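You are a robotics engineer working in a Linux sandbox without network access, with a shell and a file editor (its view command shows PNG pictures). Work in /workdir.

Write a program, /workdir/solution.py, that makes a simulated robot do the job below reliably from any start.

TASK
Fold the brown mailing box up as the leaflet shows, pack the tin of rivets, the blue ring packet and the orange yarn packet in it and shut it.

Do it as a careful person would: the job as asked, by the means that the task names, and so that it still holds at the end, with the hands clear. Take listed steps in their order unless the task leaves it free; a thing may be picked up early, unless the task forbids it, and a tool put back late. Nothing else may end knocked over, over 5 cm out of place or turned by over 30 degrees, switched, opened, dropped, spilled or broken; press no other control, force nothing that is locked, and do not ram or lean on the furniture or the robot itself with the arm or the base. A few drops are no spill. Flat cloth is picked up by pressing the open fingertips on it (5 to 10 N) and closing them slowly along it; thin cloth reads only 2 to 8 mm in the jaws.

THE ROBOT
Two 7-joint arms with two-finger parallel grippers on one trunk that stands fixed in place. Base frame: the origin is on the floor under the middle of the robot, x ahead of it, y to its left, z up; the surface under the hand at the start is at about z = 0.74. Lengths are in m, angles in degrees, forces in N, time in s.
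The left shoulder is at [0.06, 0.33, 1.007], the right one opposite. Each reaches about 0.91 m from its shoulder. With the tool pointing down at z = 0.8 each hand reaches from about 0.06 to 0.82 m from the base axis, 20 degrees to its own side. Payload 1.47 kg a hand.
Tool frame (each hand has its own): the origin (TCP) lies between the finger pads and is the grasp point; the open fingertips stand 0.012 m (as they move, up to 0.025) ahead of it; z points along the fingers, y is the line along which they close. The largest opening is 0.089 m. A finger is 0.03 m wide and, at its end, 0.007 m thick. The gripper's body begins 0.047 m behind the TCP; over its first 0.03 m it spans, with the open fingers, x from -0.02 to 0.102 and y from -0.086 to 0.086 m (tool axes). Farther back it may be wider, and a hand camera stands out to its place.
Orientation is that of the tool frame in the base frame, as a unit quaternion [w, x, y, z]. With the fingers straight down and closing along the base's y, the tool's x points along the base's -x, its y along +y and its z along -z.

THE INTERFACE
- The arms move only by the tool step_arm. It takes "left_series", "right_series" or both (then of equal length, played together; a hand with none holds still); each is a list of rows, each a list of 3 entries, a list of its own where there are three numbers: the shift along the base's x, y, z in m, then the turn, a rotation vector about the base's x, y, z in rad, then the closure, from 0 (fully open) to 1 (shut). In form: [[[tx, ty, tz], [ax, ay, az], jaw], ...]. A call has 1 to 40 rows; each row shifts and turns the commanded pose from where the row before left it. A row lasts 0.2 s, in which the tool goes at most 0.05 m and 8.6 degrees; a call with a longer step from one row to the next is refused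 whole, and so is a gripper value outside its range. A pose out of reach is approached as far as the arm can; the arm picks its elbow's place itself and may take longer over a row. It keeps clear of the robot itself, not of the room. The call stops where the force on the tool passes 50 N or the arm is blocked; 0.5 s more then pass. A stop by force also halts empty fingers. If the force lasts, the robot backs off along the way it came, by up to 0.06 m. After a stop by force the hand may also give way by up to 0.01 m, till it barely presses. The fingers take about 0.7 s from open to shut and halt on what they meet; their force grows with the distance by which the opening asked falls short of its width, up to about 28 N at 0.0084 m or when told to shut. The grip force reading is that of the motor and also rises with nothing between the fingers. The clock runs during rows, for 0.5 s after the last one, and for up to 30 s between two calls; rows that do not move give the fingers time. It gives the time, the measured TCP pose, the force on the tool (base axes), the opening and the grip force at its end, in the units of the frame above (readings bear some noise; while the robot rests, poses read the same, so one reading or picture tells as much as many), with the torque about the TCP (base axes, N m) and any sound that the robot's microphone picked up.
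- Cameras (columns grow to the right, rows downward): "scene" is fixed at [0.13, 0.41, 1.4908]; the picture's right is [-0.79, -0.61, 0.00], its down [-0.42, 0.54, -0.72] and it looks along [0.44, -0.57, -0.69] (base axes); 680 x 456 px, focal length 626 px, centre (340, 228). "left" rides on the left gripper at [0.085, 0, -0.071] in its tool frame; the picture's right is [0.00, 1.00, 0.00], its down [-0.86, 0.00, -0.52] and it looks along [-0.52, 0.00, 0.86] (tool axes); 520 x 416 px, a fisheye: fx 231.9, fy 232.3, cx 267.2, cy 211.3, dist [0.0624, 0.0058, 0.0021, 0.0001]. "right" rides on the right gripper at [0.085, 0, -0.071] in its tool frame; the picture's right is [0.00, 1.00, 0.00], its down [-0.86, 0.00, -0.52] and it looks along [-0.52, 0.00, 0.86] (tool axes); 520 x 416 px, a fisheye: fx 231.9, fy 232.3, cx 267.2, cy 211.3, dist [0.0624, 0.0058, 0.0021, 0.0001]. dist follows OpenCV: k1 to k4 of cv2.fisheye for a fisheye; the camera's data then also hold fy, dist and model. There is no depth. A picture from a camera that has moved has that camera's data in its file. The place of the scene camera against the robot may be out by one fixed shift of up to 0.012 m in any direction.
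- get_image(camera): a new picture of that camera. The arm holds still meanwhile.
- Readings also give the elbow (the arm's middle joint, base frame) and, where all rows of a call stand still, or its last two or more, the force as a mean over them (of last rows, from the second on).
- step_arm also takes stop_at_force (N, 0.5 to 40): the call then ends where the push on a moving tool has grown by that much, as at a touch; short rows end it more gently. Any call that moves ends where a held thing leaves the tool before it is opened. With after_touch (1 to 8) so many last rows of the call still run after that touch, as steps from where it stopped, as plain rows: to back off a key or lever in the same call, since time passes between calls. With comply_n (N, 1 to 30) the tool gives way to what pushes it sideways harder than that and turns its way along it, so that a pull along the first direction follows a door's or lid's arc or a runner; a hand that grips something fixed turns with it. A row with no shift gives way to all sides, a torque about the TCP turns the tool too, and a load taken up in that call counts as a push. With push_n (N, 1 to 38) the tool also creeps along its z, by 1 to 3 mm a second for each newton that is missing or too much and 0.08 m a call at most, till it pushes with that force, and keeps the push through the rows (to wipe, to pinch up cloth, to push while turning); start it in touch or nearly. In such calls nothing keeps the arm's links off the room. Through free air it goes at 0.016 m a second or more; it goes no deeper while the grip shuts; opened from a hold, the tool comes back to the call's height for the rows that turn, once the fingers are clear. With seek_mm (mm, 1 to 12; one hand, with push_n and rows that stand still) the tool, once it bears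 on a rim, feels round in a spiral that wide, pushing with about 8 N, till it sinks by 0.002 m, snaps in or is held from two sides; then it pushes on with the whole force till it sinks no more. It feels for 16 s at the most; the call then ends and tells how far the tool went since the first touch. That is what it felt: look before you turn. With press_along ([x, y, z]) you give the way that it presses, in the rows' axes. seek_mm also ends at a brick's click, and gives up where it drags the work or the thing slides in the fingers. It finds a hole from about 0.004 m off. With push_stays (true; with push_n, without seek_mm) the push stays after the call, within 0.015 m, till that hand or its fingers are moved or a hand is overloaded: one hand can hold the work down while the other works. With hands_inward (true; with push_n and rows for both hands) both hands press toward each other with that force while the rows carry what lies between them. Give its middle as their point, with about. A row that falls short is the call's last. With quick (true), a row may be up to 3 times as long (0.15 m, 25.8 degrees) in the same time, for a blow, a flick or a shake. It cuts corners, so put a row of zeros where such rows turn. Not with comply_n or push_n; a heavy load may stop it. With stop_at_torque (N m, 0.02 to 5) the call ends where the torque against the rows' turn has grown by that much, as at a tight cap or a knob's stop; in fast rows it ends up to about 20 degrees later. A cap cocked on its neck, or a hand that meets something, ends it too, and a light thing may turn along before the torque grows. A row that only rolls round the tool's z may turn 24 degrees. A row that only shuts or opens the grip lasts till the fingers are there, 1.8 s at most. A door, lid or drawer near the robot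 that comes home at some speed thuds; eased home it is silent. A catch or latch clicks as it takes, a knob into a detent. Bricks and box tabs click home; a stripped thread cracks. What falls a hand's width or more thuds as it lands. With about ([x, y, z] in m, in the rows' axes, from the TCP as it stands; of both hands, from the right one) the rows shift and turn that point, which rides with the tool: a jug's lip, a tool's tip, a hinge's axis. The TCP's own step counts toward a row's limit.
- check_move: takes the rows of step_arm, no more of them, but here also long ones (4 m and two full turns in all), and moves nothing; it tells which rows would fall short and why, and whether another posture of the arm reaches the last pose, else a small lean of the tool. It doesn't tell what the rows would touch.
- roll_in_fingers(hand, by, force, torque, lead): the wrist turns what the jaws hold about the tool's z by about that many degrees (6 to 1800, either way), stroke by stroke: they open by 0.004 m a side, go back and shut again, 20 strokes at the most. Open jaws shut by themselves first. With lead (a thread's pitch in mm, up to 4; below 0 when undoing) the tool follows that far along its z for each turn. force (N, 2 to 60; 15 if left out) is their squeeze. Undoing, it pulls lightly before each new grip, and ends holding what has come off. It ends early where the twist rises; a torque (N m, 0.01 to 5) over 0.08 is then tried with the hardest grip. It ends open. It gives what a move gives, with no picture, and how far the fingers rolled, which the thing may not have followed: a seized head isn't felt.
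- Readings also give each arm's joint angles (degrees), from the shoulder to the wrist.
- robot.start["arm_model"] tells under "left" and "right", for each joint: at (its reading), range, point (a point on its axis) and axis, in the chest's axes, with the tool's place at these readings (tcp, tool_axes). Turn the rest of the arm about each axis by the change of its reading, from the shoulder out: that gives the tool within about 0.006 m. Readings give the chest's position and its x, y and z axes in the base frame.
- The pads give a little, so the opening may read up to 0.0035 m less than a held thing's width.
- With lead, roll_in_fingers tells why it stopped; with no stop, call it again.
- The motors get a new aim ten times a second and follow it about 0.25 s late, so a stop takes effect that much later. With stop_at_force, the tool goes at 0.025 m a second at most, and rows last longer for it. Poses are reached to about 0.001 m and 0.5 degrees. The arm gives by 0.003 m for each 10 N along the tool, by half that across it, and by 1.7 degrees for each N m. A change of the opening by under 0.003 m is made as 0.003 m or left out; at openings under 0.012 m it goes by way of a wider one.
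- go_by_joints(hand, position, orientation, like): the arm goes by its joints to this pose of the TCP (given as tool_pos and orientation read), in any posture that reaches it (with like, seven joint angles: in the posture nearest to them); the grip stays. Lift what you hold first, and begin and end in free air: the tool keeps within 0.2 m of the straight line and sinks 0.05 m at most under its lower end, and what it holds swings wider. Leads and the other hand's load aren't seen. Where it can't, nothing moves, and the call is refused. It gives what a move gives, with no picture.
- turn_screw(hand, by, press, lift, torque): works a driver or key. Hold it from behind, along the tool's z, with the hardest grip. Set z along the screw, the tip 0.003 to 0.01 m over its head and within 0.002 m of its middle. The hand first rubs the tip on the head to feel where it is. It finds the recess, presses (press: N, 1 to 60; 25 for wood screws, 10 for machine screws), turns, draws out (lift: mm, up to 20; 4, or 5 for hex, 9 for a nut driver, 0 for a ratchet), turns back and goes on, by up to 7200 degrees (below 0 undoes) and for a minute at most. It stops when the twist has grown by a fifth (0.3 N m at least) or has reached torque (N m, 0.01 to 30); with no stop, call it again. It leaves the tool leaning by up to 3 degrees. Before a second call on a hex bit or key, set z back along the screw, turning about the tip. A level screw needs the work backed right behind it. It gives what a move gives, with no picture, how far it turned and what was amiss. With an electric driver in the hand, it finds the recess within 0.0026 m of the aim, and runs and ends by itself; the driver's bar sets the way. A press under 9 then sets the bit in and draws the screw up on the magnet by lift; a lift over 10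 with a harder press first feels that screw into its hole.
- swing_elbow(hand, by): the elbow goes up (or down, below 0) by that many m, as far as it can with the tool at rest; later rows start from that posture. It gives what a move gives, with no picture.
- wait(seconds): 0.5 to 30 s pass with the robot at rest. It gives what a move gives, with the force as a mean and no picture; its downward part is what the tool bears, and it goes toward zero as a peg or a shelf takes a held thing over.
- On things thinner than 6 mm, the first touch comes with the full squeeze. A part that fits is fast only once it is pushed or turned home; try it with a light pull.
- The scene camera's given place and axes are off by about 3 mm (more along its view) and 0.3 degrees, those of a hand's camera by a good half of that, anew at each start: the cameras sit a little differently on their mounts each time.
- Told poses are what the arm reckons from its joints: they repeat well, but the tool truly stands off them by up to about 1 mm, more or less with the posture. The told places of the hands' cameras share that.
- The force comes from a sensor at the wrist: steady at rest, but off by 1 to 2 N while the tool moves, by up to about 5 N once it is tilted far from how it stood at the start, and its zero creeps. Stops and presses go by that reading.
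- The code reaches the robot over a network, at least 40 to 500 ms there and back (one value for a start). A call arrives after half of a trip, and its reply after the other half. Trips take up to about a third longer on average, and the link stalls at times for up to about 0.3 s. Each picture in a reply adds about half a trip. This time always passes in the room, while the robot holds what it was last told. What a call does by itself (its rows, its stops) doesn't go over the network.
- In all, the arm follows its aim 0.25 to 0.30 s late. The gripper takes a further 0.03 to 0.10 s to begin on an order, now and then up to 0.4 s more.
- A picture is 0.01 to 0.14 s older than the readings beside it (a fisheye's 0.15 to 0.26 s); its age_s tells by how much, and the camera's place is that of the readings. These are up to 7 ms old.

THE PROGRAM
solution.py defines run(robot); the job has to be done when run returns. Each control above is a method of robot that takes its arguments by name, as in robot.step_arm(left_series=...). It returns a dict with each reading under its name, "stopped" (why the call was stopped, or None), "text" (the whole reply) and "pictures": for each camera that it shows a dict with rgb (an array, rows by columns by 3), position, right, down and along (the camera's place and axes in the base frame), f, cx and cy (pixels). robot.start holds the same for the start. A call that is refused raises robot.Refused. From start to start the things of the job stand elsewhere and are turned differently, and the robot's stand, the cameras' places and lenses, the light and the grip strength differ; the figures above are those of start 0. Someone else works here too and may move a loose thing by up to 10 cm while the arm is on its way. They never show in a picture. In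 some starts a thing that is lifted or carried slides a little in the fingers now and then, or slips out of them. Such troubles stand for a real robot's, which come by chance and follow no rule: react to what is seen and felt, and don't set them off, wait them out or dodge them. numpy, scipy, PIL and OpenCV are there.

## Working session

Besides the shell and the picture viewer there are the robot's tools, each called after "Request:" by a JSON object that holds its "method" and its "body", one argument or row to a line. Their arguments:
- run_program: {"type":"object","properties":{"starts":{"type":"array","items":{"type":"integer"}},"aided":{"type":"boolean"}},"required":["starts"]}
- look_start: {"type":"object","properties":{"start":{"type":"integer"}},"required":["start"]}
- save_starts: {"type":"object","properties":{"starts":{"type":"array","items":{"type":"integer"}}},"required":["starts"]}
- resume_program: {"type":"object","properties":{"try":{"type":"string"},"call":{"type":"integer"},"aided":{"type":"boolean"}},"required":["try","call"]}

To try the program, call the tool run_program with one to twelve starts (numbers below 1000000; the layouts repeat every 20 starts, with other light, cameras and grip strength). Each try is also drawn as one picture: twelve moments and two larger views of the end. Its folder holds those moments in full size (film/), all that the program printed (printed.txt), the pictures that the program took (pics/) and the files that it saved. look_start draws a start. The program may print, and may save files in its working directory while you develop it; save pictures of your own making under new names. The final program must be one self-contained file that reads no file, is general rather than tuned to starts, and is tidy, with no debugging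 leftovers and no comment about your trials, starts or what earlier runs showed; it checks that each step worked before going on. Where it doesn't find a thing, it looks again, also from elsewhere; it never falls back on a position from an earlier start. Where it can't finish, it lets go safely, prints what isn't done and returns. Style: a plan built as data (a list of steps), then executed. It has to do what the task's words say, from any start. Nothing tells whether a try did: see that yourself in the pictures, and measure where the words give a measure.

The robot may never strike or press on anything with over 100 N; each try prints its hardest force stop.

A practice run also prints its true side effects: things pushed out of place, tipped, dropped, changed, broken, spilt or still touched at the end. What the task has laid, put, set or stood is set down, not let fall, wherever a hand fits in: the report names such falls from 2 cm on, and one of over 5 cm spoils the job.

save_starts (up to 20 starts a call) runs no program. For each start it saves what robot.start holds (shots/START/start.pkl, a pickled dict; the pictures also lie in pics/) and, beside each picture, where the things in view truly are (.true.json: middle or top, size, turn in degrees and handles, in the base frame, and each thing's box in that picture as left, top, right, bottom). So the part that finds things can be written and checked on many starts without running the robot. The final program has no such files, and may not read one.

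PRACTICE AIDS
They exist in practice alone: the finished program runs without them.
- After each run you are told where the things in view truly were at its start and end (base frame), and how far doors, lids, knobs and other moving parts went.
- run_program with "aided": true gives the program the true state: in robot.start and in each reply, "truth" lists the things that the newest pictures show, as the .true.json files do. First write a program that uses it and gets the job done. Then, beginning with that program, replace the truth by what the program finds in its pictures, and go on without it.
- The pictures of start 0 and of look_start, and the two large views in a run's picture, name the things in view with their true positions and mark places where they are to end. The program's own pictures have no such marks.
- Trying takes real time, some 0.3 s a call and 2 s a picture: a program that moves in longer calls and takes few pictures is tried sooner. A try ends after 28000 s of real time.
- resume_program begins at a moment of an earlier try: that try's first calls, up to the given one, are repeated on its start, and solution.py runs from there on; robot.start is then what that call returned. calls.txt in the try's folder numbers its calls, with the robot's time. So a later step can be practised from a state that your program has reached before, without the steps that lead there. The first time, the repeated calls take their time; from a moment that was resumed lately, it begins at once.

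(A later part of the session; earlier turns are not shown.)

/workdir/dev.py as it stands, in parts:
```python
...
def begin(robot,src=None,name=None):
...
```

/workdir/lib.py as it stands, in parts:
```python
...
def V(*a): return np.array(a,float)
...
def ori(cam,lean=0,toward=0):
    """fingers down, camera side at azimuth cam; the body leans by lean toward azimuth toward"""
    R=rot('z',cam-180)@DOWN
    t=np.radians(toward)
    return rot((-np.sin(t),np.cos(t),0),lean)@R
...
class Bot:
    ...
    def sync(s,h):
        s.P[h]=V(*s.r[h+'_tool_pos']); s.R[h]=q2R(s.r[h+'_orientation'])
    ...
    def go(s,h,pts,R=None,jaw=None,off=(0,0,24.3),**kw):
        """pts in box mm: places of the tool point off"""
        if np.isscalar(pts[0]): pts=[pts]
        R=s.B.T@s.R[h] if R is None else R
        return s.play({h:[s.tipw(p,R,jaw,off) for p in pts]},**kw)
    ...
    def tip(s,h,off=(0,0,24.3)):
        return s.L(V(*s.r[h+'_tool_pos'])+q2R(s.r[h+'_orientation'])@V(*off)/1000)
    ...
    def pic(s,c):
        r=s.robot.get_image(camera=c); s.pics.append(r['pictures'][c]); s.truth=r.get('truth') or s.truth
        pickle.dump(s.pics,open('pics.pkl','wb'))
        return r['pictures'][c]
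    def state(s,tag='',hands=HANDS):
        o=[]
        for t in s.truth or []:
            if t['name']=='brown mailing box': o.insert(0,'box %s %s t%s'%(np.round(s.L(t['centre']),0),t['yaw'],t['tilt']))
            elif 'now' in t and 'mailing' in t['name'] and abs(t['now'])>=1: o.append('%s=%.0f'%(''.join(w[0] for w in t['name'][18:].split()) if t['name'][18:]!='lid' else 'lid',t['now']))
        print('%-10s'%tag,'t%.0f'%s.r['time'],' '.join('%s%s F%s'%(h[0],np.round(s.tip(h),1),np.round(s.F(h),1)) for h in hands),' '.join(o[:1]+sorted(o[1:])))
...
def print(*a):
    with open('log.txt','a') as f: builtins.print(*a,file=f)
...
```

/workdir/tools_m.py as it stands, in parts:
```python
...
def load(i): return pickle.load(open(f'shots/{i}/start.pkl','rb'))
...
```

View /workdir/v/a.png

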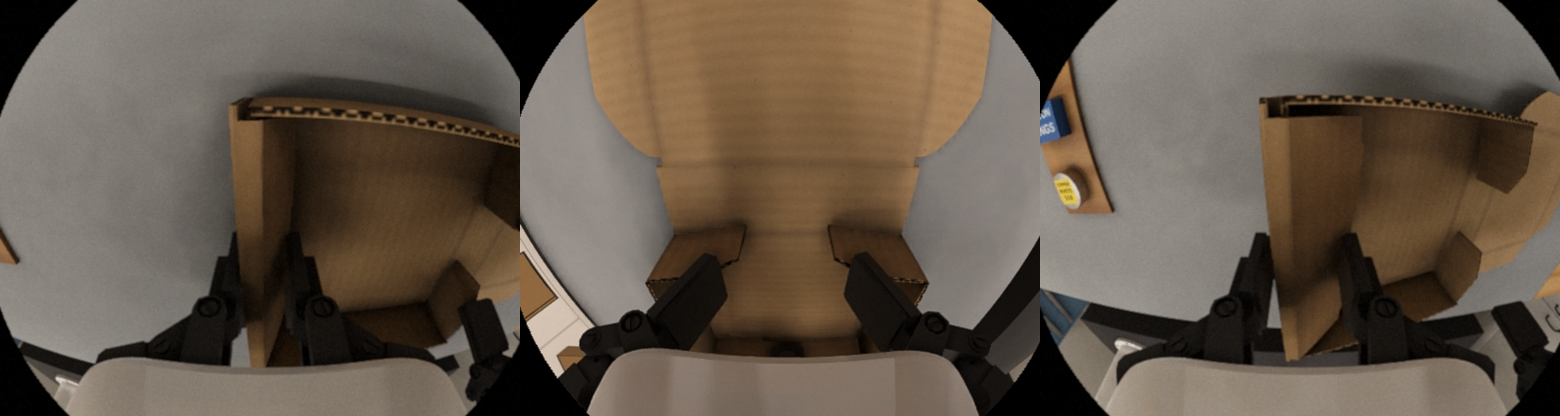

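```bash
cd /workdir; ls; cat lib.py
```

```text
dev.py
e1.py
geo.py
last.sh
lib.py
mk.sh
pics
runs
shots
show.py
solution.py
st1.py
st2.py
st3.py
start0
t1.py
tools_m.py
v
import numpy as np, time, pickle
from scipy.spatial.transform import Rotation as Rot
HANDS=('left','right')
def q2R(q): return Rot.from_quat([q[1],q[2],q[3],q[0]]).as_matrix()
def R2q(R):
    q=Rot.from_matrix(R).as_quat(); return [float(q[3]),float(q[0]),float(q[1]),float(q[2])]
def rot(ax,deg):
    ax={'x':(1,0,0),'y':(0,1,0),'z':(0,0,1)}.get(ax,ax) if isinstance(ax,str) else ax
    ax=np.array(ax,float); return Rot.from_rotvec(ax/np.linalg.norm(ax)*np.radians(deg)).as_matrix()
def V(*a): return np.array(a,float)
DOWN=np.diag([-1.,1,-1])
def ori(cam,lean=0,toward=0):
    """fingers down, camera side at azimuth cam; the body leans by lean toward azimuth toward"""
    R=rot('z',cam-180)@DOWN
    t=np.radians(toward)
    return rot((-np.sin(t),np.cos(t),0),lean)@R
def extra(r):
    return [l[:300] for l in r['text'].split('\n') if not l.startswith(('time','left_','right_','chest','stops so far','left joints allow','right joints allow')) and 'changed by as much' not in l]
class Kin:
    def __init__(s,m,chest=(0,0,1.007)):
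        s.q0=np.array(m['at']); s.lim=np.array(m['range']); s.pt=np.array(m['point'])+chest
        s.ax=np.array(m['axis']); s.ax/=np.linalg.norm(s.ax,axis=1)[:,None]
        s.tcp=np.array(m['tcp'])+chest; s.Rt=Rot.from_matrix(np.array(m['tool_axes']).T).as_matrix()
    def fk(s,q):
        Rs=Rot.from_rotvec(s.ax*np.radians(q-s.q0)[:,None]).as_matrix()
        R=np.eye(3); t=np.zeros(3); P=np.zeros((7,3)); A=np.zeros((7,3))
        for i in range(7):
            P[i]=R@s.pt[i]+t; A[i]=R@s.ax[i]
            R=R@Rs[i]; t=P[i]-R@s.pt[i]
        return R@s.tcp+t,R@s.Rt,P,A
    def ik(s,p,R,q,it=60):
        q=np.array(q,float)
        for _ in range(it):
            p1,R1,P,A=s.fk(q)
            e=np.r_[p-p1,0.3*Rot.from_matrix(R@R1.T).as_rotvec()]
            if np.linalg.norm(e)<2e-4: break
            J=np.vstack([np.cross(A,p1-P).T,0.3*A.T])
            d=np.degrees(J.T@np.linalg.solve(J@J.T+1e-4*np.eye(6),e))
            q=np.clip(q+d*min(1,15/np.abs(d).max()),s.lim[:,0],s.lim[:,1])
        return q,np.linalg.norm(e)
    def natural(s,p,R,h):
        sg=1 if h=='right' else -1
        w=p-R[:,2]*0.25; az=np.degrees(np.arctan2(w[1]-s.pt[0][1],w[0]-s.pt[0][0]))*sg
        best=None
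        for j7 in (-120,0,120):
            q,e=s.ik(p,R,[az,10,0,90,0,80,j7])
            c=e*1e5*(e>5e-4)+abs(q[2])+abs(q[4])*0.5+3*max(0,abs(q[6])-150)
            if best is None or c<best[0]: best=(c,q,e)
        return best[1],best[2]
class Bot:
    def __init__(s,robot):
        s.robot=robot; s.r=robot.start; s.P={}; s.R={}; s.J={}; s.pics=[]
        s.truth=robot.start.get('truth')
        for h in HANDS:
            s.sync(h); g=s.r[h+'_finger_gap']; s.J[h]=0. if g>0.085 else (1. if g<0.004 else 1-g/0.0888)
        try: am=robot.start['arm_model']
        except KeyError: am=pickle.load(open('/workdir/shots/0/start.pkl','rb'))['arm_model']
        s.K={h:Kin(am[h]) for h in HANDS}
        s.O=V(0,0,0); s.B=np.eye(3)
    def sync(s,h):
        s.P[h]=V(*s.r[h+'_tool_pos']); s.R[h]=q2R(s.r[h+'_orientation'])
    def thing(s,n):
        for t in s.truth:
            if t['name']==n or t['name']=='brown mailing box '+n: return t
    def frame(s):
        b=s.thing('brown mailing box'); s.O=V(b['centre'][0],b['centre'][1],0.74); s.B=rot('z',b['yaw'])
    def W(s,p): return s.O+s.B@V(*p)/1000
    def L(s,p): return s.B.T@(V(*p)-s.O)*1000
    def rows(s,ways,step=0.045,ang=8):
        """ways: hand -> list of (pos,R,jaw), equal length"""
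        out={h:[] for h in ways}; n=len(next(iter(ways.values())))
        cur={h:(s.P[h],s.R[h],s.J[h]) for h in ways}
        for i in range(n):
            k=1; D={}
            for h in ways:
                p,R,j=ways[h][i]; d=p-cur[h][0]; rv=Rot.from_matrix(R@cur[h][1].T).as_rotvec(); D[h]=(d,rv)
                k=max(k,int(np.ceil(np.linalg.norm(d)/step)),int(np.ceil(np.degrees(np.linalg.norm(rv))/ang)))
            for h in ways:
                j=ways[h][i][2]; j=cur[h][2] if j is None else j
                out[h]+=[[[float(x) for x in D[h][0]/k],[float(x) for x in D[h][1]/k],float(j)]]*k
                cur[h]=(ways[h][i][0],ways[h][i][1],j)
        return out,cur
    def play(s,ways,step=0.045,ang=8,still=0,**kw):
        out,cur=s.rows(ways,step,ang)
        for h in out: out[h]+=[[[0,0,0],[0,0,0],float(cur[h][2])]]*still
        n=len(next(iter(out.values())))
        for a in range(0,n,40):
            s.r=s.robot.step_arm(**{h+'_series':out[h][a:a+40] for h in out},**kw)
            if s.r['stopped']: break
        s.truth=s.r.get('truth') or s.truth
        for h in ways:
            s.P[h],s.R[h],s.J[h]=cur[h]
            if s.r['stopped'] or 'push_n' in kw or 'comply_n' in kw or h+' hand out of reach' in s.r['text']: s.sync(h)
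        if s.r['stopped'] and 'stop_at_force' not in kw: print('STOPPED',s.r['stopped'])
        x=extra(s.r)
        if x: print('   NOTE',x)
        return s.r
    def tipw(s,p,R,jaw,off):
        Rw=s.B@R
        return (s.W(p)-Rw@V(*off)/1000,Rw,jaw)
    def go(s,h,pts,R=None,jaw=None,off=(0,0,24.3),**kw):
        """pts in box mm: places of the tool point off"""
        if np.isscalar(pts[0]): pts=[pts]
        R=s.B.T@s.R[h] if R is None else R
        return s.play({h:[s.tipw(p,R,jaw,off) for p in pts]},**kw)
    def jump(s,h,p,R,off=(0,0,24.3)):
        pw,Rw,_=s.tipw(p,R,0,off); q,e=s.K[h].natural(pw,Rw,h)
        s.r=s.robot.go_by_joints(hand=h,position=[float(x) for x in pw],orientation=R2q(Rw),like=[float(x) for x in q])
        s.P[h],s.R[h]=pw,Rw; s.truth=s.r.get('truth') or s.truth
        print('jump',h,np.round(q),'%.4f'%e,s.r[h+'_joint angles'],extra(s.r))
    def tip(s,h,off=(0,0,24.3)):
        return s.L(V(*s.r[h+'_tool_pos'])+q2R(s.r[h+'_orientation'])@V(*off)/1000)
    def F(s,h): return s.B.T@V(*s.r[h+'_wrist_force'])
    def pic(s,c):
        r=s.robot.get_image(camera=c); s.pics.append(r['pictures'][c]); s.truth=r.get('truth') or s.truth
        pickle.dump(s.pics,open('pics.pkl','wb'))
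        return r['pictures'][c]
    def state(s,tag='',hands=HANDS):
        o=[]
        for t in s.truth or []:
            if t['name']=='brown mailing box': o.insert(0,'box %s %s t%s'%(np.round(s.L(t['centre']),0),t['yaw'],t['tilt']))
            elif 'now' in t and 'mailing' in t['name'] and abs(t['now'])>=1: o.append('%s=%.0f'%(''.join(w[0] for w in t['name'][18:].split()) if t['name'][18:]!='lid' else 'lid',t['now']))
        print('%-10s'%tag,'t%.0f'%s.r['time'],' '.join('%s%s F%s'%(h[0],np.round(s.tip(h),1),np.round(s.F(h),1)) for h in hands),' '.join(o[:1]+sorted(o[1:])))
np.set_printoptions(suppress=True,linewidth=200)
import builtins
def print(*a):
    with open('log.txt','a') as f: builtins.print(*a,file=f)
def tipz(gap): return float(np.interp(gap,[0,22,44,58,75,88.8],[24.3,24.8,23.3,21,17.2,12.3]))
def balls(gap):
    """the hand as spheres in its tool frame, mm"""
    t=tipz(gap); S=[]
    for s in (-1,1):
        for x in (-10,0,10): S+=[(x,s*(gap/2+3),t-5,6),(x*.8,s*(gap/2+6),t-16,8),(x*.8,s*(gap/2+6),t-28,8)]
        a=V(0,s*(gap/2+9),t-42); k=V(0,s*(44+gap*.36),-47-gap*.24)
        for u in (0,.33,.66,1): S.append((*(a+u*(k-a)),13))
        S+=[(0,s*28,-72,27),(0,s*22,-100,33),(0,s*16,-130,37)]
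    S+=[(0,0,-72,27),(0,0,-165,42),(0,0,-200,44),(0,0,-240,48),(0,0,-280,55),(90,0,-80,22),(65,0,-103,9),(48,0,-115,9)]
    return np.array(S,float)
def clearance(a,b):
    """a,b: (pos m,R,gap mm)"""
    A=balls(a[2]); B=balls(b[2]); pa=a[0]*1000+A[:,:3]@a[1].T; pb=b[0]*1000+B[:,:3]@b[1].T
    return (np.linalg.norm(pa[:,None]-pb[None],axis=2)-A[:,3][:,None]-B[:,3][None]).min()
```

```bash
cd /workdir; for f in dev.py st1.py st2.py st3.py e1.py mk.sh last.sh show.py geo.py; do echo "=== $f"; cat $f; done
```

```text
=== dev.py
class Count:
    def __init__(s,robot,n): s._r=robot; s.n=n; s.start=robot.start; s.Refused=robot.Refused
    def __getattr__(s,k):
        f=getattr(s._r,k)
        def g(**kw): s.n+=1; return f(**kw)
        return g
def begin(robot,src=None,name=None):
    import glob
    if src:
        m=pickle.load(open(glob.glob('/workdir/runs/%s_*'%src)[0]+'/marks.pkl','rb'))[name]
        b=Bot(Count(robot,m['n']))
        for k in ('P','R','J','O','B','F0'): setattr(b,k,m[k])
        b.r={**m['r'],**{k:v for k,v in robot.start.items() if k!='truth'}}; b.truth=m['truth']
    else:
        b=Bot(Count(robot,0)); b.frame(); b.F0={}
    b.marks={}; b.worst=999
    return b
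def mark(b,name):
    import copy
    b.marks[name]=copy.deepcopy(dict(n=b.robot.n,P=b.P,R=b.R,J=b.J,O=b.O,B=b.B,F0=b.F0,truth=b.truth,r={k:v for k,v in b.r.items() if k not in('pictures','arm_model')}))
    pickle.dump(b.marks,open('marks.pkl','wb')); b.state('== %s @%d'%(name,b.robot.n))
def wait(b,t): b.r=b.robot.wait(seconds=t); b.truth=b.r.get('truth') or b.truth
def gapof(j): return 88.8*(1-j)
def clear_now(b): return clearance(*[(b.P[h],b.R[h],gapof(b.J[h])) for h in HANDS])
def ang(b,n):
    t=b.thing(n); return t['now'] if t else float('nan')
_play=Bot.play
def play(s,ways,*a,**kw):
    cur={h:(s.P[h],s.R[h],s.J[h]) for h in HANDS}; w=999
    for i in range(len(next(iter(ways.values())))):
        nxt=dict(cur)
        for h in ways: p,R,j=ways[h][i]; nxt[h]=(p,R,cur[h][2] if j is None else j)
        for u in (.33,.66,1):
            w=min(w,clearance(*[(cur[h][0]*(1-u)+nxt[h][0]*u,Rot.from_rotvec(Rot.from_matrix(nxt[h][1]@cur[h][1].T).as_rotvec()*u).as_matrix()@cur[h][1],gapof(nxt[h][2])) for h in HANDS]))
        cur=nxt
    if w<12: print('   CLEARANCE %.0f'%w)
    return _play(s,ways,*a,**kw)
Bot.play=play
=== st1.py
def pad(R,e,gap):
    """tool point: the tip of the pad that stands on the side e"""
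    return (0,np.sign(R[:,1]@V(e[0],e[1],0))*gap/2,tipz(gap))
def azi(e): return np.degrees(np.arctan2(e[1],e[0]))
HOLD={'left':ori(270,22,-90),'right':ori(90,22,90)}
OTHER={'left':'right','right':'left'}
SOFT=V(.7,.7,.5); FIRM=V(.42,.42,.45)
def cmd(b,h,off=(0,0,24.3)): return b.L(b.P[h]+b.R[h]@V(*off)/1000)
def shift(b,moves,**kw):
    return b.play({h:[(b.P[h]+b.B@d/1000,b.R[h],None)] for h,d in moves.items()},**kw)
def hold(b,h,xy,W=25,R=None):
    R=HOLD[h] if R is None else R
    b.go(h,[(*xy,70),(*xy,14)],R,1,still=2); b.F0[h]=b.F(h)
    b.go(h,(*xy,6-W*.6),R,1,step=0.008,still=1)
    F=b.F(h)-b.F0[h]; shift(b,{h:(F-V(0,0,W))*FIRM},still=1); print('  hold',np.round(F,1),np.round(b.F(h)-b.F0[h],1))
def lift_edge(b,h,cam,hinge,e,r,angles,N1,W=26):
    e=V(e[0],e[1],0); z=V(0,0,1); hinge=V(*hinge,0); gap=62; jaw=1-gap/88.8; o=OTHER[h]
    R=ori(cam,5,azi(e)); off=pad(R,e,gap)
    b.go(h,[hinge+e*(r+7)+z*70,hinge+e*(r+7)+z*8],R,jaw,off=off,still=2); F0=b.F(h)
    b.go(h,[hinge+e*(r+7)-z*1.0,hinge+e*(r-6)-z*1.0],R,off=off,step=0.007)
    for a2 in list(angles)+[None]:
        p=b.tip(h,off); F=b.F(h)-F0; H=b.F(o)-b.F0[o]
        a=np.arcsin(np.clip((p[2]-0.8)/r,0,1)); u=e*np.cos(a)+z*np.sin(a); t=z*np.cos(a)-e*np.sin(a)
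        print('  lift a%.1f'%np.degrees(a),np.round(p,1),np.round(F,1),'N%.1f T%.1f'%(F@u,-F@t),np.round(b.L(b.thing('brown mailing box')['centre'])[:2]),b.thing('brown mailing box')['yaw'],ang(b,'right side'),ang(b,'left side'),ang(b,'front wall'),np.round(H,1),'cl%.0f'%clear_now(b))
        if b.r['stopped']: raise SystemExit
        if a2 is None: break
        a2=np.radians(a2); u2=e*np.cos(a2)+z*np.sin(a2); t2=z*np.cos(a2)-e*np.sin(a2)
        Fd=u2*N1-t2*min(220/r,850/r*a2)
        Hd=z*W-e*(Fd@e)*.75
        shift(b,{h:r*(u2-u)+(F-Fd)*SOFT,o:(H-Hd)*FIRM},step=0.004)
    return R,off,jaw
def side(b,s):
    e=V(s,0,0); Y=12
    R,off,jaw=lift_edge(b,'right',90,(76.5*s,Y),e,45,(1,6,13,22,32,42),15)
    H=b.F('left')-b.F0['left']; p=b.tip('right',off); c=cmd(b,'right',off)
    shift(b,{'right':V(s*128,Y,8)-c,'left':(H-V(0,0,20))*FIRM},step=0.005); b.state('lifted'); b.frame()
    R=ori(90,15,azi(e)); off=pad(R,e,62); Y=35
    b.go('right',[(132*s,Y,6)],R,off=off)
    b.go('right',[(s*x,Y,z) for x,z in ((120,7),(114,17),(106,26),(94,33),(80,36),(66,35),(56,32),(50,30))],off=off,step=0.007,still=2); b.state('over')
    wait(b,8); b.state('held')
    b.go('right',[(s*x,Y,z) for x,z in ((62,36),(80,39),(105,39))],off=off,step=0.008)
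    b.go('right',(s*105,Y,80),off=off); b.state('free'); b.frame()
=== st2.py
def ear(b,h,s,k,a,over,R,pause=4):
    """s: side (+1 near), k: +1 back ear, -1 front ear"""
    a=np.radians(a); u=V(s*np.cos(a),0,np.sin(a)); n=V(-s*np.sin(a),0,np.cos(a)); H=V(76.5*s,73.5*k,1.5); y=V(0,k,0)
    sec=np.array([(x,w,z) for z,xs,ws in ((0,16,6),(-7,9,12),(-22,9,12),(-22,16,6)) for x in (-xs,xs) for w in (-ws,ws)])@R.T
    def at(f,t=36):
        f=np.radians(f); d=y*np.cos(f)+n*np.sin(f); m=n*np.cos(f)-y*np.sin(f)
        p=H+u*20+d*t-m*((sec@m).max()+1.5)
        return V(p[0],p[1],max(p[2],18))
    p=at(-14)
    b.go(h,[(p[0],p[1],80),p],R,1)
    b.go(h,[at(f) for f in np.linspace(0,over,11)],step=0.012,still=1)
    wait(b,pause); b.state('held',(h,))
    p=at(62)
    b.go(h,[at(f) for f in np.linspace(over,62,5)[1:]]+[(p[0],p[1],80)],step=0.02); b.state('free',(h,))
def press_ears(b,W=22):
    R=ori(90); Y=79
    b.go('right',[(0,Y,85),(0,Y,58)],R,0,off=(0,0,12.3),still=3); b.F0['right']=b.F('right'); M0=V(*b.r['right_wrist_torque'])
    for gap,z in ((88.8,44),(82,38),(75,31),(75,27)):
        b.go('right',(0,Y,z),R,1-gap/88.8,off=(0,0,tipz(gap)),step=0.004,still=2); b.state('press %.0f'%(b.r['right_finger_gap']*1000),('right',)); print('     M',np.round(b.B.T@(V(*b.r['right_wrist_torque'])-M0),2))
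def front_first(b):
    e=V(0,-1,0)
    R,off,jaw=lift_edge(b,'left',180,(0,-76.5),e,94.5,(1,8,18,28,38),7,W=20)
    H=b.F('right')-b.F0['right']; c=cmd(b,'left',off)
    shift(b,{'left':V(0,-180,9)-c,'right':(H-V(0,0,20))*FIRM},step=0.008); b.state('lifted'); b.frame()
    R=ori(180,10,-90); off=pad(R,e,62)
    b.go('left',[(0,-180,9)],R,off=off)
    for f in (20,40,60,80,92,102):
        f=np.radians(f); b.go('left',(0,-76.5-92*np.cos(f)+(3 if f>1.3 else 0),92*np.sin(f)-12),off=off,step=0.012); b.state('front')
    wait(b,4)
    b.go('left',[(0,-90,82),(0,-120,78),(0,-165,70),(0,-165,120)],off=off,step=0.015); b.state('free')
=== st3.py
def press_ears(b,zs):
    R=ori(90); Y=79; off=(0,0,12.3)
    b.go('right',[(0,Y,85),(0,Y,58)],R,0,off=off,still=3); b.F0['right']=b.F('right')
    b.go('right',[(0,Y,z) for z in zs],R,0,off=off,step=0.003,still=2); b.state('press',('right',))
def crease_hook(b):
    R=ori(270,12,-90)
    b.go('left',[(0,-165,110),(0,-165,50)],R,1)
    path=[(0,y,z) for y,z in ((-138,58),(-110,68),(-80,66),(-58,57),(-42,49),(-25,44),(-21,36),(-25,28),(-32,20),(-39,15))]
    b.go('left',path,step=0.006,still=1); b.state('hook'); wait(b,4)
    b.go('left',[(0,-28,26),(0,-22,40),(0,-30,58),(0,-55,76),(0,-75,90),(0,-110,110)],step=0.01); b.state('free')
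def claw(b,pts,**kw):
    w=[]
    for y,z,lean,g in pts:
        R=ori(180,lean,-90); w.append(b.tipw((0,y,z),R,1-max(g,0)/88.8,pad(R,(0,-1),g)))
    return b.play({'left':w},**kw)
def lock(b):
    claw(b,[(-122,95,25,86),(-122,34,25,86)])
    for p in ((-100,37,25,78),(-80,38,25,62),(-79.5,34,20,50),(-79.5,24,15,46),(-79.5,16,10,37),(-79.5,11,5,26),(-79,9,0,18),(-78.5,9,0,10)):
        claw(b,[p],step=0.006,ang=3,still=2); b.state('g%.0f/%.0f f%.0f'%(p[3],b.r['left_finger_gap']*1000,b.r['left_finger_force']))
    b.go('left',cmd(b,'left'),None,1,still=4); b.state('pinch %.1f'%(b.r['left_finger_gap']*1000))
=== e1.py
def run(robot):
    b=begin(robot,'028','pressed'); b.frame()
    crease_hook(b); mark(b,'hooked'); b.frame()
    lock(b); mark(b,'locked')
    b.pic('left'); b.pic('right')
    b.go('right',(0,79,100)); b.state('r free')
    b.go('left',cmd(b,'left'),None,0.6,still=3); b.go('left',(0,-73,100)); mark(b,'front')
    b.pic('left')
=== mk.sh
#!/bin/sh
cat /workdir/lib.py "$@" > /workdir/solution.py
=== last.sh
#!/bin/sh
cat $(ls -d /workdir/runs/*|sort -V|tail -1)/log.txt | cut -c1-260
=== show.py
import sys
from tools_m import *
P=pics(); sel=[int(a) for a in sys.argv[1:]] or range(len(P))
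Image.fromarray(montage([P[i]['rgb'] for i in sel],min(3,len(sel)))).save('v/a.png')
=== geo.py
import numpy as np, cv2
def project(cam, P):
    P=np.asarray(P,float); d=P-np.asarray(cam['position'])
    x=d@np.asarray(cam['right']); y=d@np.asarray(cam['down']); z=d@np.asarray(cam['along'])
    if cam.get('model')=='fisheye':
        r=np.hypot(x,y); th=np.arctan2(r,z); k=cam['dist']; t2=th*th
        s=th*(1+t2*(k[0]+t2*(k[1]+t2*(k[2]+t2*k[3]))))/np.maximum(r,1e-9)
        return np.stack([cam['cx']+cam['f']*x*s,cam['cy']+cam['fy']*y*s],-1)
    z=np.where(z>1e-3,z,1e-3)
    return np.stack([cam['cx']+cam['f']*x/z,cam['cy']+cam['f']*y/z],-1)
def warp(cam,o,ex,ey,xr,yr,res):
    xs=np.arange(xr[0],xr[1],res); ys=np.arange(yr[0],yr[1],res)
    P=np.asarray(o)+xs[None,:,None]*np.asarray(ex)+ys[:,None,None]*np.asarray(ey)
    uv=project(cam,P).astype(np.float32)
    return cv2.remap(cam['rgb'],uv[...,0],uv[...,1],cv2.INTER_CUBIC)
```

```bash
cd /workdir; cat runs/029*/log.txt | cut -c1-250; cat tools_m.py; ls runs/029*/ runs/029*/pics runs/029*/film; cat shots/14/*scene*.true.json | head -c 6000
```

```text
hook       t185 l[ -0.2 -35.1  16.7] F[-1.   2.9  2.5] r[-2.7 78.5 20.5] F[ 2.7  0.4 13.3] box [-1. -0.  1.] 180.0 t0 fw=89 iw=52 lbe=79 lfe=90 ls=92 rbe=80 rfe=90 rs=92 wt=98
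free       t194 l[  -0.2 -110.   109.2] F[ 0.5  0.5 -0.2] r[-3.  78.1 20.3] F[ 1.9 -0.2 12.5] box [-1. -0.  1.] -180.0 t0 fw=50 iw=28 lbe=79 lfe=89 ls=92 rbe=80 rfe=90 rs=92 wt=56
== hooked @84 t194 l[  -0.2 -110.   109.2] F[ 0.5  0.5 -0.2] r[-3.  78.1 20.3] F[ 1.9 -0.2 12.5] box [-1. -0.  1.] -180.0 t0 fw=50 iw=28 lbe=79 lfe=89 ls=92 rbe=80 rfe=90 rs=92 wt=56
g78/78 f0  t199 l[ -0.6 -61.1  44.9] F[-0.1  0.1 -0.6] r[-2.1 78.2 20.3] F[ 1.6 -0.5 12.3] box [-1.  0.  1.] -180.0 t0 fw=59 iw=28 lbe=79 lfe=89 ls=92 rbe=80 rfe=90 rs=92 wt=56
g62/62 f1  t201 l[ -0.8 -50.3  47.2] F[-0.8 -1.6  0.7] r[-2.1 78.2 20.3] F[ 1.7 -0.2 12.3] box [-1.  0.  1.] -180.0 t0 fw=86 iw=28 lbe=79 lfe=90 ls=92 rbe=80 rfe=90 rs=92 wt=56
g50/50 f0  t202 l[ -0.4 -55.2  40.4] F[ 0.7 -0.5  0.7] r[-2.2 78.3 20.3] F[ 1.4 -0.1 12.2] box [-1.  0.  1.] -180.0 t0 fw=86 iw=30 lbe=80 lfe=90 ls=92 rbe=81 rfe=90 rs=92 wt=64
g46/46 f0  t204 l[ -0.5 -56.6  28.6] F[0.9 1.3 0.4] r[-2.5 78.3 20.3] F[ 1.4 -0.2 12.2] box [-1.  0.  1.] -180.0 t0 fw=87 iw=37 lbe=80 lfe=90 ls=92 rbe=81 rfe=90 rs=92 wt=75
g37/38 f1  t205 l[ -1.1 -61.4  19. ] F[-0.3  1.2  2. ] r[-2.5 78.3 20.5] F[ 1.5 -0.  12.6] box [-1.  0.  1.] -180.0 t0 fw=87 iw=47 lbe=80 lfe=90 ls=92 rbe=81 rfe=90 rs=92 wt=87
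STOPPED stopped in row 4 (left hand): the held thing left the tool; the commanded pose is now the measured one
   NOTE ['stopped in row 4 (left hand): the held thing left the tool; the commanded pose is now the measured one']
g26/26 f1  t207 l[ -0.5 -65.5  13.6] F[-0.3  1.9  0.3] r[-2.5 78.6 21.8] F[-0.1  0.6  3.4] box [-1.  0.  1.] -180.0 t0 fw=88 iw=58 lbe=79 lfe=90 ls=91 rbe=80 rfe=90 rs=92 wt=94
g18/22 f10 t208 l[ -1.  -67.6  13.8] F[0.7 1.8 5. ] r[-2.9 78.6 22.1] F[-1.   0.3  3.2] box [-1.  0.  1.] -180.0 t0 fw=89 iw=61 lbe=79 lfe=90 ls=90 rbe=80 rfe=90 rs=92 wt=97
g10/20 f22 t209 l[ -0.6 -69.   13.7] F[0.9 3.  5.9] r[-2.9 78.4 22.2] F[-0.8  0.1  3.4] box [-1.  0.  1.] -180.0 t0 fw=88 iw=74 lbe=79 lfe=90 ls=90 rbe=80 rfe=90 rs=91 wt=89
pinch 19.9 t211 l[ -0.7 -69.   13.7] F[1.  2.9 5.5] r[-2.9 78.4 22.2] F[-0.7  0.1  3.2] box [-1.  0.  1.] -180.0 t0 fw=88 iw=74 lbe=79 lfe=90 ls=90 rbe=80 rfe=90 rs=91 wt=88
== locked @94 t211 l[ -0.7 -69.   13.7] F[1.  2.9 5.5] r[-2.9 78.4 22.2] F[-0.7  0.1  3.2] box [-1.  0.  1.] -180.0 t0 fw=88 iw=74 lbe=79 lfe=90 ls=90 rbe=80 rfe=90 rs=91 wt=88
r free     t212 l[ -1.1 -69.7  13.8] F[0.3 2.2 5.6] r[ -3.   78.4 105.8] F[-0.  -0.4 -0.2] box [-1. -1.  1.] 180.0 t0 fw=88 iw=74 lbe=78 lfe=90 ls=89 rbe=79 rs=89 wt=88
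== front @99 t216 l[  0.2 -73.6  99.4] F[ 0.1  0.1 -1.3] r[ -3.4  78.4 106.2] F[-0.4 -0.3 -0.3] box [ -0. -20.  62.] -180.0 t14 bw=2 fw=86 iw=56 lbe=78 lfe=89 lid=2 ls=87 rbe=79 rs=87 wt=72
import pickle, numpy as np, cv2
from PIL import Image
def load(i): return pickle.load(open(f'shots/{i}/start.pkl','rb'))
def montage(ims, cols, scale=1.0):
    ims=[cv2.resize(i,None,fx=scale,fy=scale,interpolation=cv2.INTER_AREA if scale<1 else cv2.INTER_CUBIC) for i in ims]
    h=max(i.shape[0] for i in ims); w=max(i.shape[1] for i in ims)
    rows=(len(ims)+cols-1)//cols
    M=np.zeros((rows*h,cols*w,3),np.uint8)
    for k,i in enumerate(ims):
        M[(k//cols)*h:(k//cols)*h+i.shape[0],(k%cols)*w:(k%cols)*w+i.shape[1]]=i
    return M
import glob,re
def lastrun(): return sorted(glob.glob('/workdir/runs/*'),key=lambda s:int(re.findall(r'/(\d+)_',s)[-1]))[-1]
def pics(r=None): return pickle.load(open((r or lastrun())+'/pics.pkl','rb'))
runs/029_start14/:
calls.txt
film
film.png
log.txt
marks.pkl
pics
pics.pkl
printed.txt
solution.py

runs/029_start14/film:
00_157s.png
01_167s.png
02_167s.png
03_176s.png
04_176s.png
05_190s.png
06_190s.png
07_201s.png
08_201s.png
09_211s.png
10_211s.png
11_216s.png

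runs/029_start14/pics:
127_left.json
127_left.png
128_right.json
128_right.png
133_left.json
133_left.pngcat: 'shots/14/*scene*.true.json': No such file or directory
```

View /workdir/start0/pics/000_scene.png

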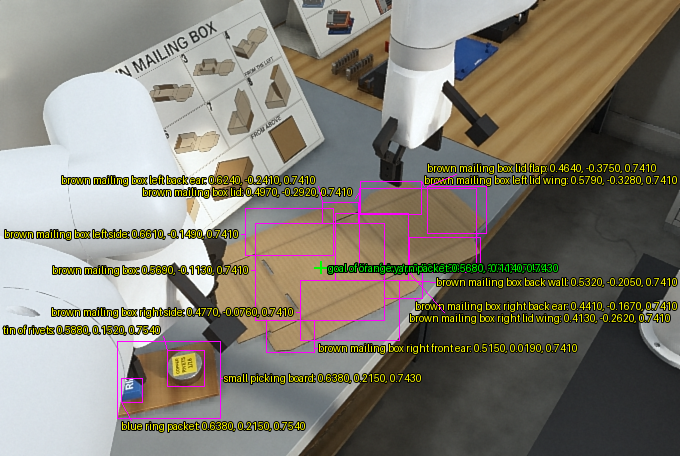

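```bash
cd /workdir; python3 show.py; ls shots/14 shots/14/*; python3 -c "
import json,glob
f=glob.glob('shots/14/**/*left*.true.json',recursive=True)[0]
d=json.load(open(f))
print(type(d))
for t in (d if isinstance(d,list) else d['things']): print(t)
" | cut -c1-330
```

```text
shots/14/start.pkl

shots/14:
pics
start.pkl

shots/14/pics:
000_left.json
000_left.png
000_left.true.json
000_right.json
000_right.png
000_right.true.json
000_scene.json
000_scene.png
000_scene.true.json
<class 'dict'>
{'name': 'brown mailing box', 'centre': [0.496, -0.154, 0.741], 'size': [0.153, 0.153, 0.003], 'yaw': -180.0, 'tilt': 0, 'foot_top_z': [0.74, 0.743], 'box': [31, 133, 111, 210]}
{'name': 'tin of rivets', 'centre': [0.502, 0.196, 0.754], 'size': [0.047, 0.047, 0.017], 'yaw': -89.0, 'tilt': 0, 'foot_top_z': [0.746, 0.763], 'box': [214, 161, 243, 191]}
{'name': 'brown mailing box inside', 'top': [0.496, -0.156, 0.743], 'size': [0.126, 0.116], 'yaw': -180.0}
{'name': 'blue ring packet', 'centre': [0.582, 0.197, 0.754], 'size': [0.052, 0.04, 0.017], 'yaw': -89.0, 'tilt': 0, 'foot_top_z': [0.746, 0.763], 'box': [217, 205, 248, 228]}
{'name': 'orange yarn packet', 'centre': [0.66, 0.198, 0.754], 'size': [0.048, 0.042, 0.017], 'yaw': -89.0, 'tilt': 0, 'foot_top_z': [0.746, 0.763], 'box': [223, 239, 249, 260]}
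{'name': 'brown mailing box right side', 'centre': [0.397, -0.155, 0.741], 'moves': 'turns', 'axis': [-0.01, 1.0, 0.0], 'pivot': [0.42, -0.155, 0.741], 'now': -0.0, 'shut_open': [90.0, 0.0], 'box': [27, 112, 88, 148]}
{'name': 'brown mailing box right back ear', 'centre': [0.398, -0.253, 0.741], 'handles': [[0.402, -0.272, 0.741]], 'moves': 'turns', 'axis': [-1.0, -0.01, 0.0], 'pivot': [0.397, -0.228, 0.741], 'now': 0.0, 'shut_open': [90.0, 0.0], 'box': [16, 125, 38, 150]}
{'name': 'brown mailing box back wall', 'centre': [0.497, -0.253, 0.741], 'moves': 'turns', 'axis': [-1.0, -0.01, 0.0], 'pivot': [0.497, -0.231, 0.741], 'now': -0.0, 'shut_open': [90.0, 0.0], 'box': [19, 141, 63, 210]}
{'name': 'brown mailing box right front ear', 'centre': [0.396, -0.053, 0.741], 'handles': [[0.401, -0.031, 0.741]], 'moves': 'turns', 'axis': [1.0, 0.01, 0.0], 'pivot': [0.396, -0.081, 0.741], 'now': -0.0, 'shut_open': [90.0, 0.0], 'box': [76, 109, 112, 137]}
{'name': 'brown mailing box front wall', 'centre': [0.496, -0.055, 0.741], 'moves': 'turns', 'axis': [1.0, 0.01, 0.0], 'pivot': [0.496, -0.077, 0.741], 'now': -0.0, 'shut_open': [90.0, 0.0], 'box': [81, 130, 129, 209]}
{'name': 'brown mailing box wall top', 'centre': [0.495, -0.029, 0.741], 'moves': 'turns', 'axis': [1.0, 0.01, 0.0], 'pivot': [0.495, -0.032, 0.741], 'now': -0.0, 'shut_open': [90.0, 0.0], 'box': [100, 132, 131, 208]}
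{'name': 'brown mailing box left side', 'centre': [0.595, -0.153, 0.741], 'moves': 'turns', 'axis': [0.01, -1.0, 0.0], 'pivot': [0.573, -0.154, 0.741], 'now': -0.0, 'shut_open': [90.0, 0.0], 'box': [60, 209, 113, 227]}
{'name': 'brown mailing box right lid wing', 'centre': [0.408, -0.351, 0.741], 'handles': [[0.396, -0.361, 0.741]], 'moves': 'turns', 'axis': [-0.01, 1.0, 0.0], 'pivot': [0.425, -0.348, 0.741], 'now': 0.0, 'shut_open': [90.0, 0.0], 'box': [-10, 133, 25, 159]}
{'name': 'brown mailing box inner wall', 'centre': [0.495, -0.003, 0.741], 'handles': [[0.495, 0.011, 0.741]], 'moves': 'turns', 'axis': [1.0, 0.01, 0.0], 'pivot': [0.495, -0.026, 0.741], 'now': 0.0, 'shut_open': [90.0, 0.0], 'box': [103, 131, 148, 208]}
{'name': 'brown mailing box left back ear', 'centre': [0.596, -0.252, 0.741], 'handles': [[0.587, -0.271, 0.741]], 'moves': 'turns', 'axis': [-1.0, -0.01, 0.0], 'pivot': [0.596, -0.227, 0.741], 'now': 0.0, 'shut_open': [90.0, 0.0], 'box': [46, 210, 66, 225]}
{'name': 'brown mailing box lid', 'centre': [0.497, -0.347, 0.741], 'moves': 'turns', 'axis': [-1.0, -0.01, 0.0], 'pivot': [0.497, -0.276, 0.741], 'now': 0.0, 'shut_open': [90.0, 0.0], 'box': [-10, 145, 50, 209]}
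```

View /workdir/v/a.png

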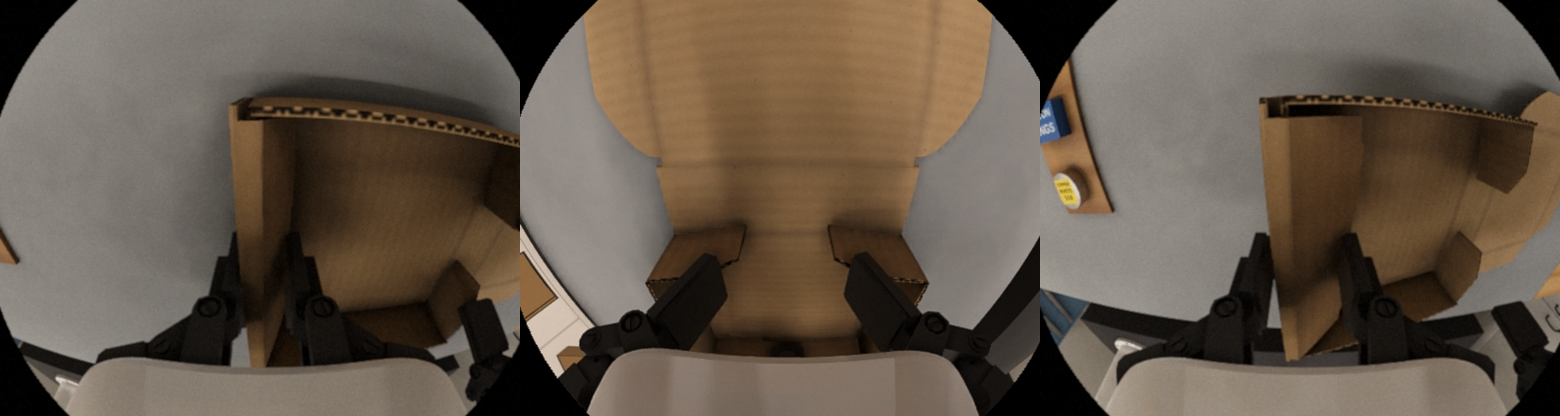

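```bash
cd /workdir; cat > e1.py <<'EOF'
def st(b,tag): b.state('%s g%.1f f%.0f'%(tag,b.r['left_finger_gap']*1000,b.r['left_finger_force']),('left',))
def run(robot):
    b=begin(robot,'029','locked'); b.sync('right')
    b.go('right',(0,79,100)); st(b,'r free')
    p=b.tip('left')
    b.go('left',p,None,1,still=2); st(b,'unload')
    for lean in (6,12,0,-8,0,6,12,0,-8,0,10,0):
        b.go('left',p+V(0,-1,-1),ori(180,lean,-90),1,ang=3,still=1); st(b,'lean%d'%lean)
        if b.r['left_finger_gap']<0.011: break
    b.pic('left')
EOF
./mk.sh dev.py st1.py st2.py st3.py e1.py
```

```text
(no output)
```

Request:
{"method": "resume_program", "body": {
  "try": "029",
  "call": 94,
  "aided": true
}}

```text
refused: try: one of 018_start14, 019_start14, 020_start14, 021_start14, 022_start14, 023_start14, 024_start14, 025_start14, 026_start14, 027_start14, 028_start14, 029_start14
```

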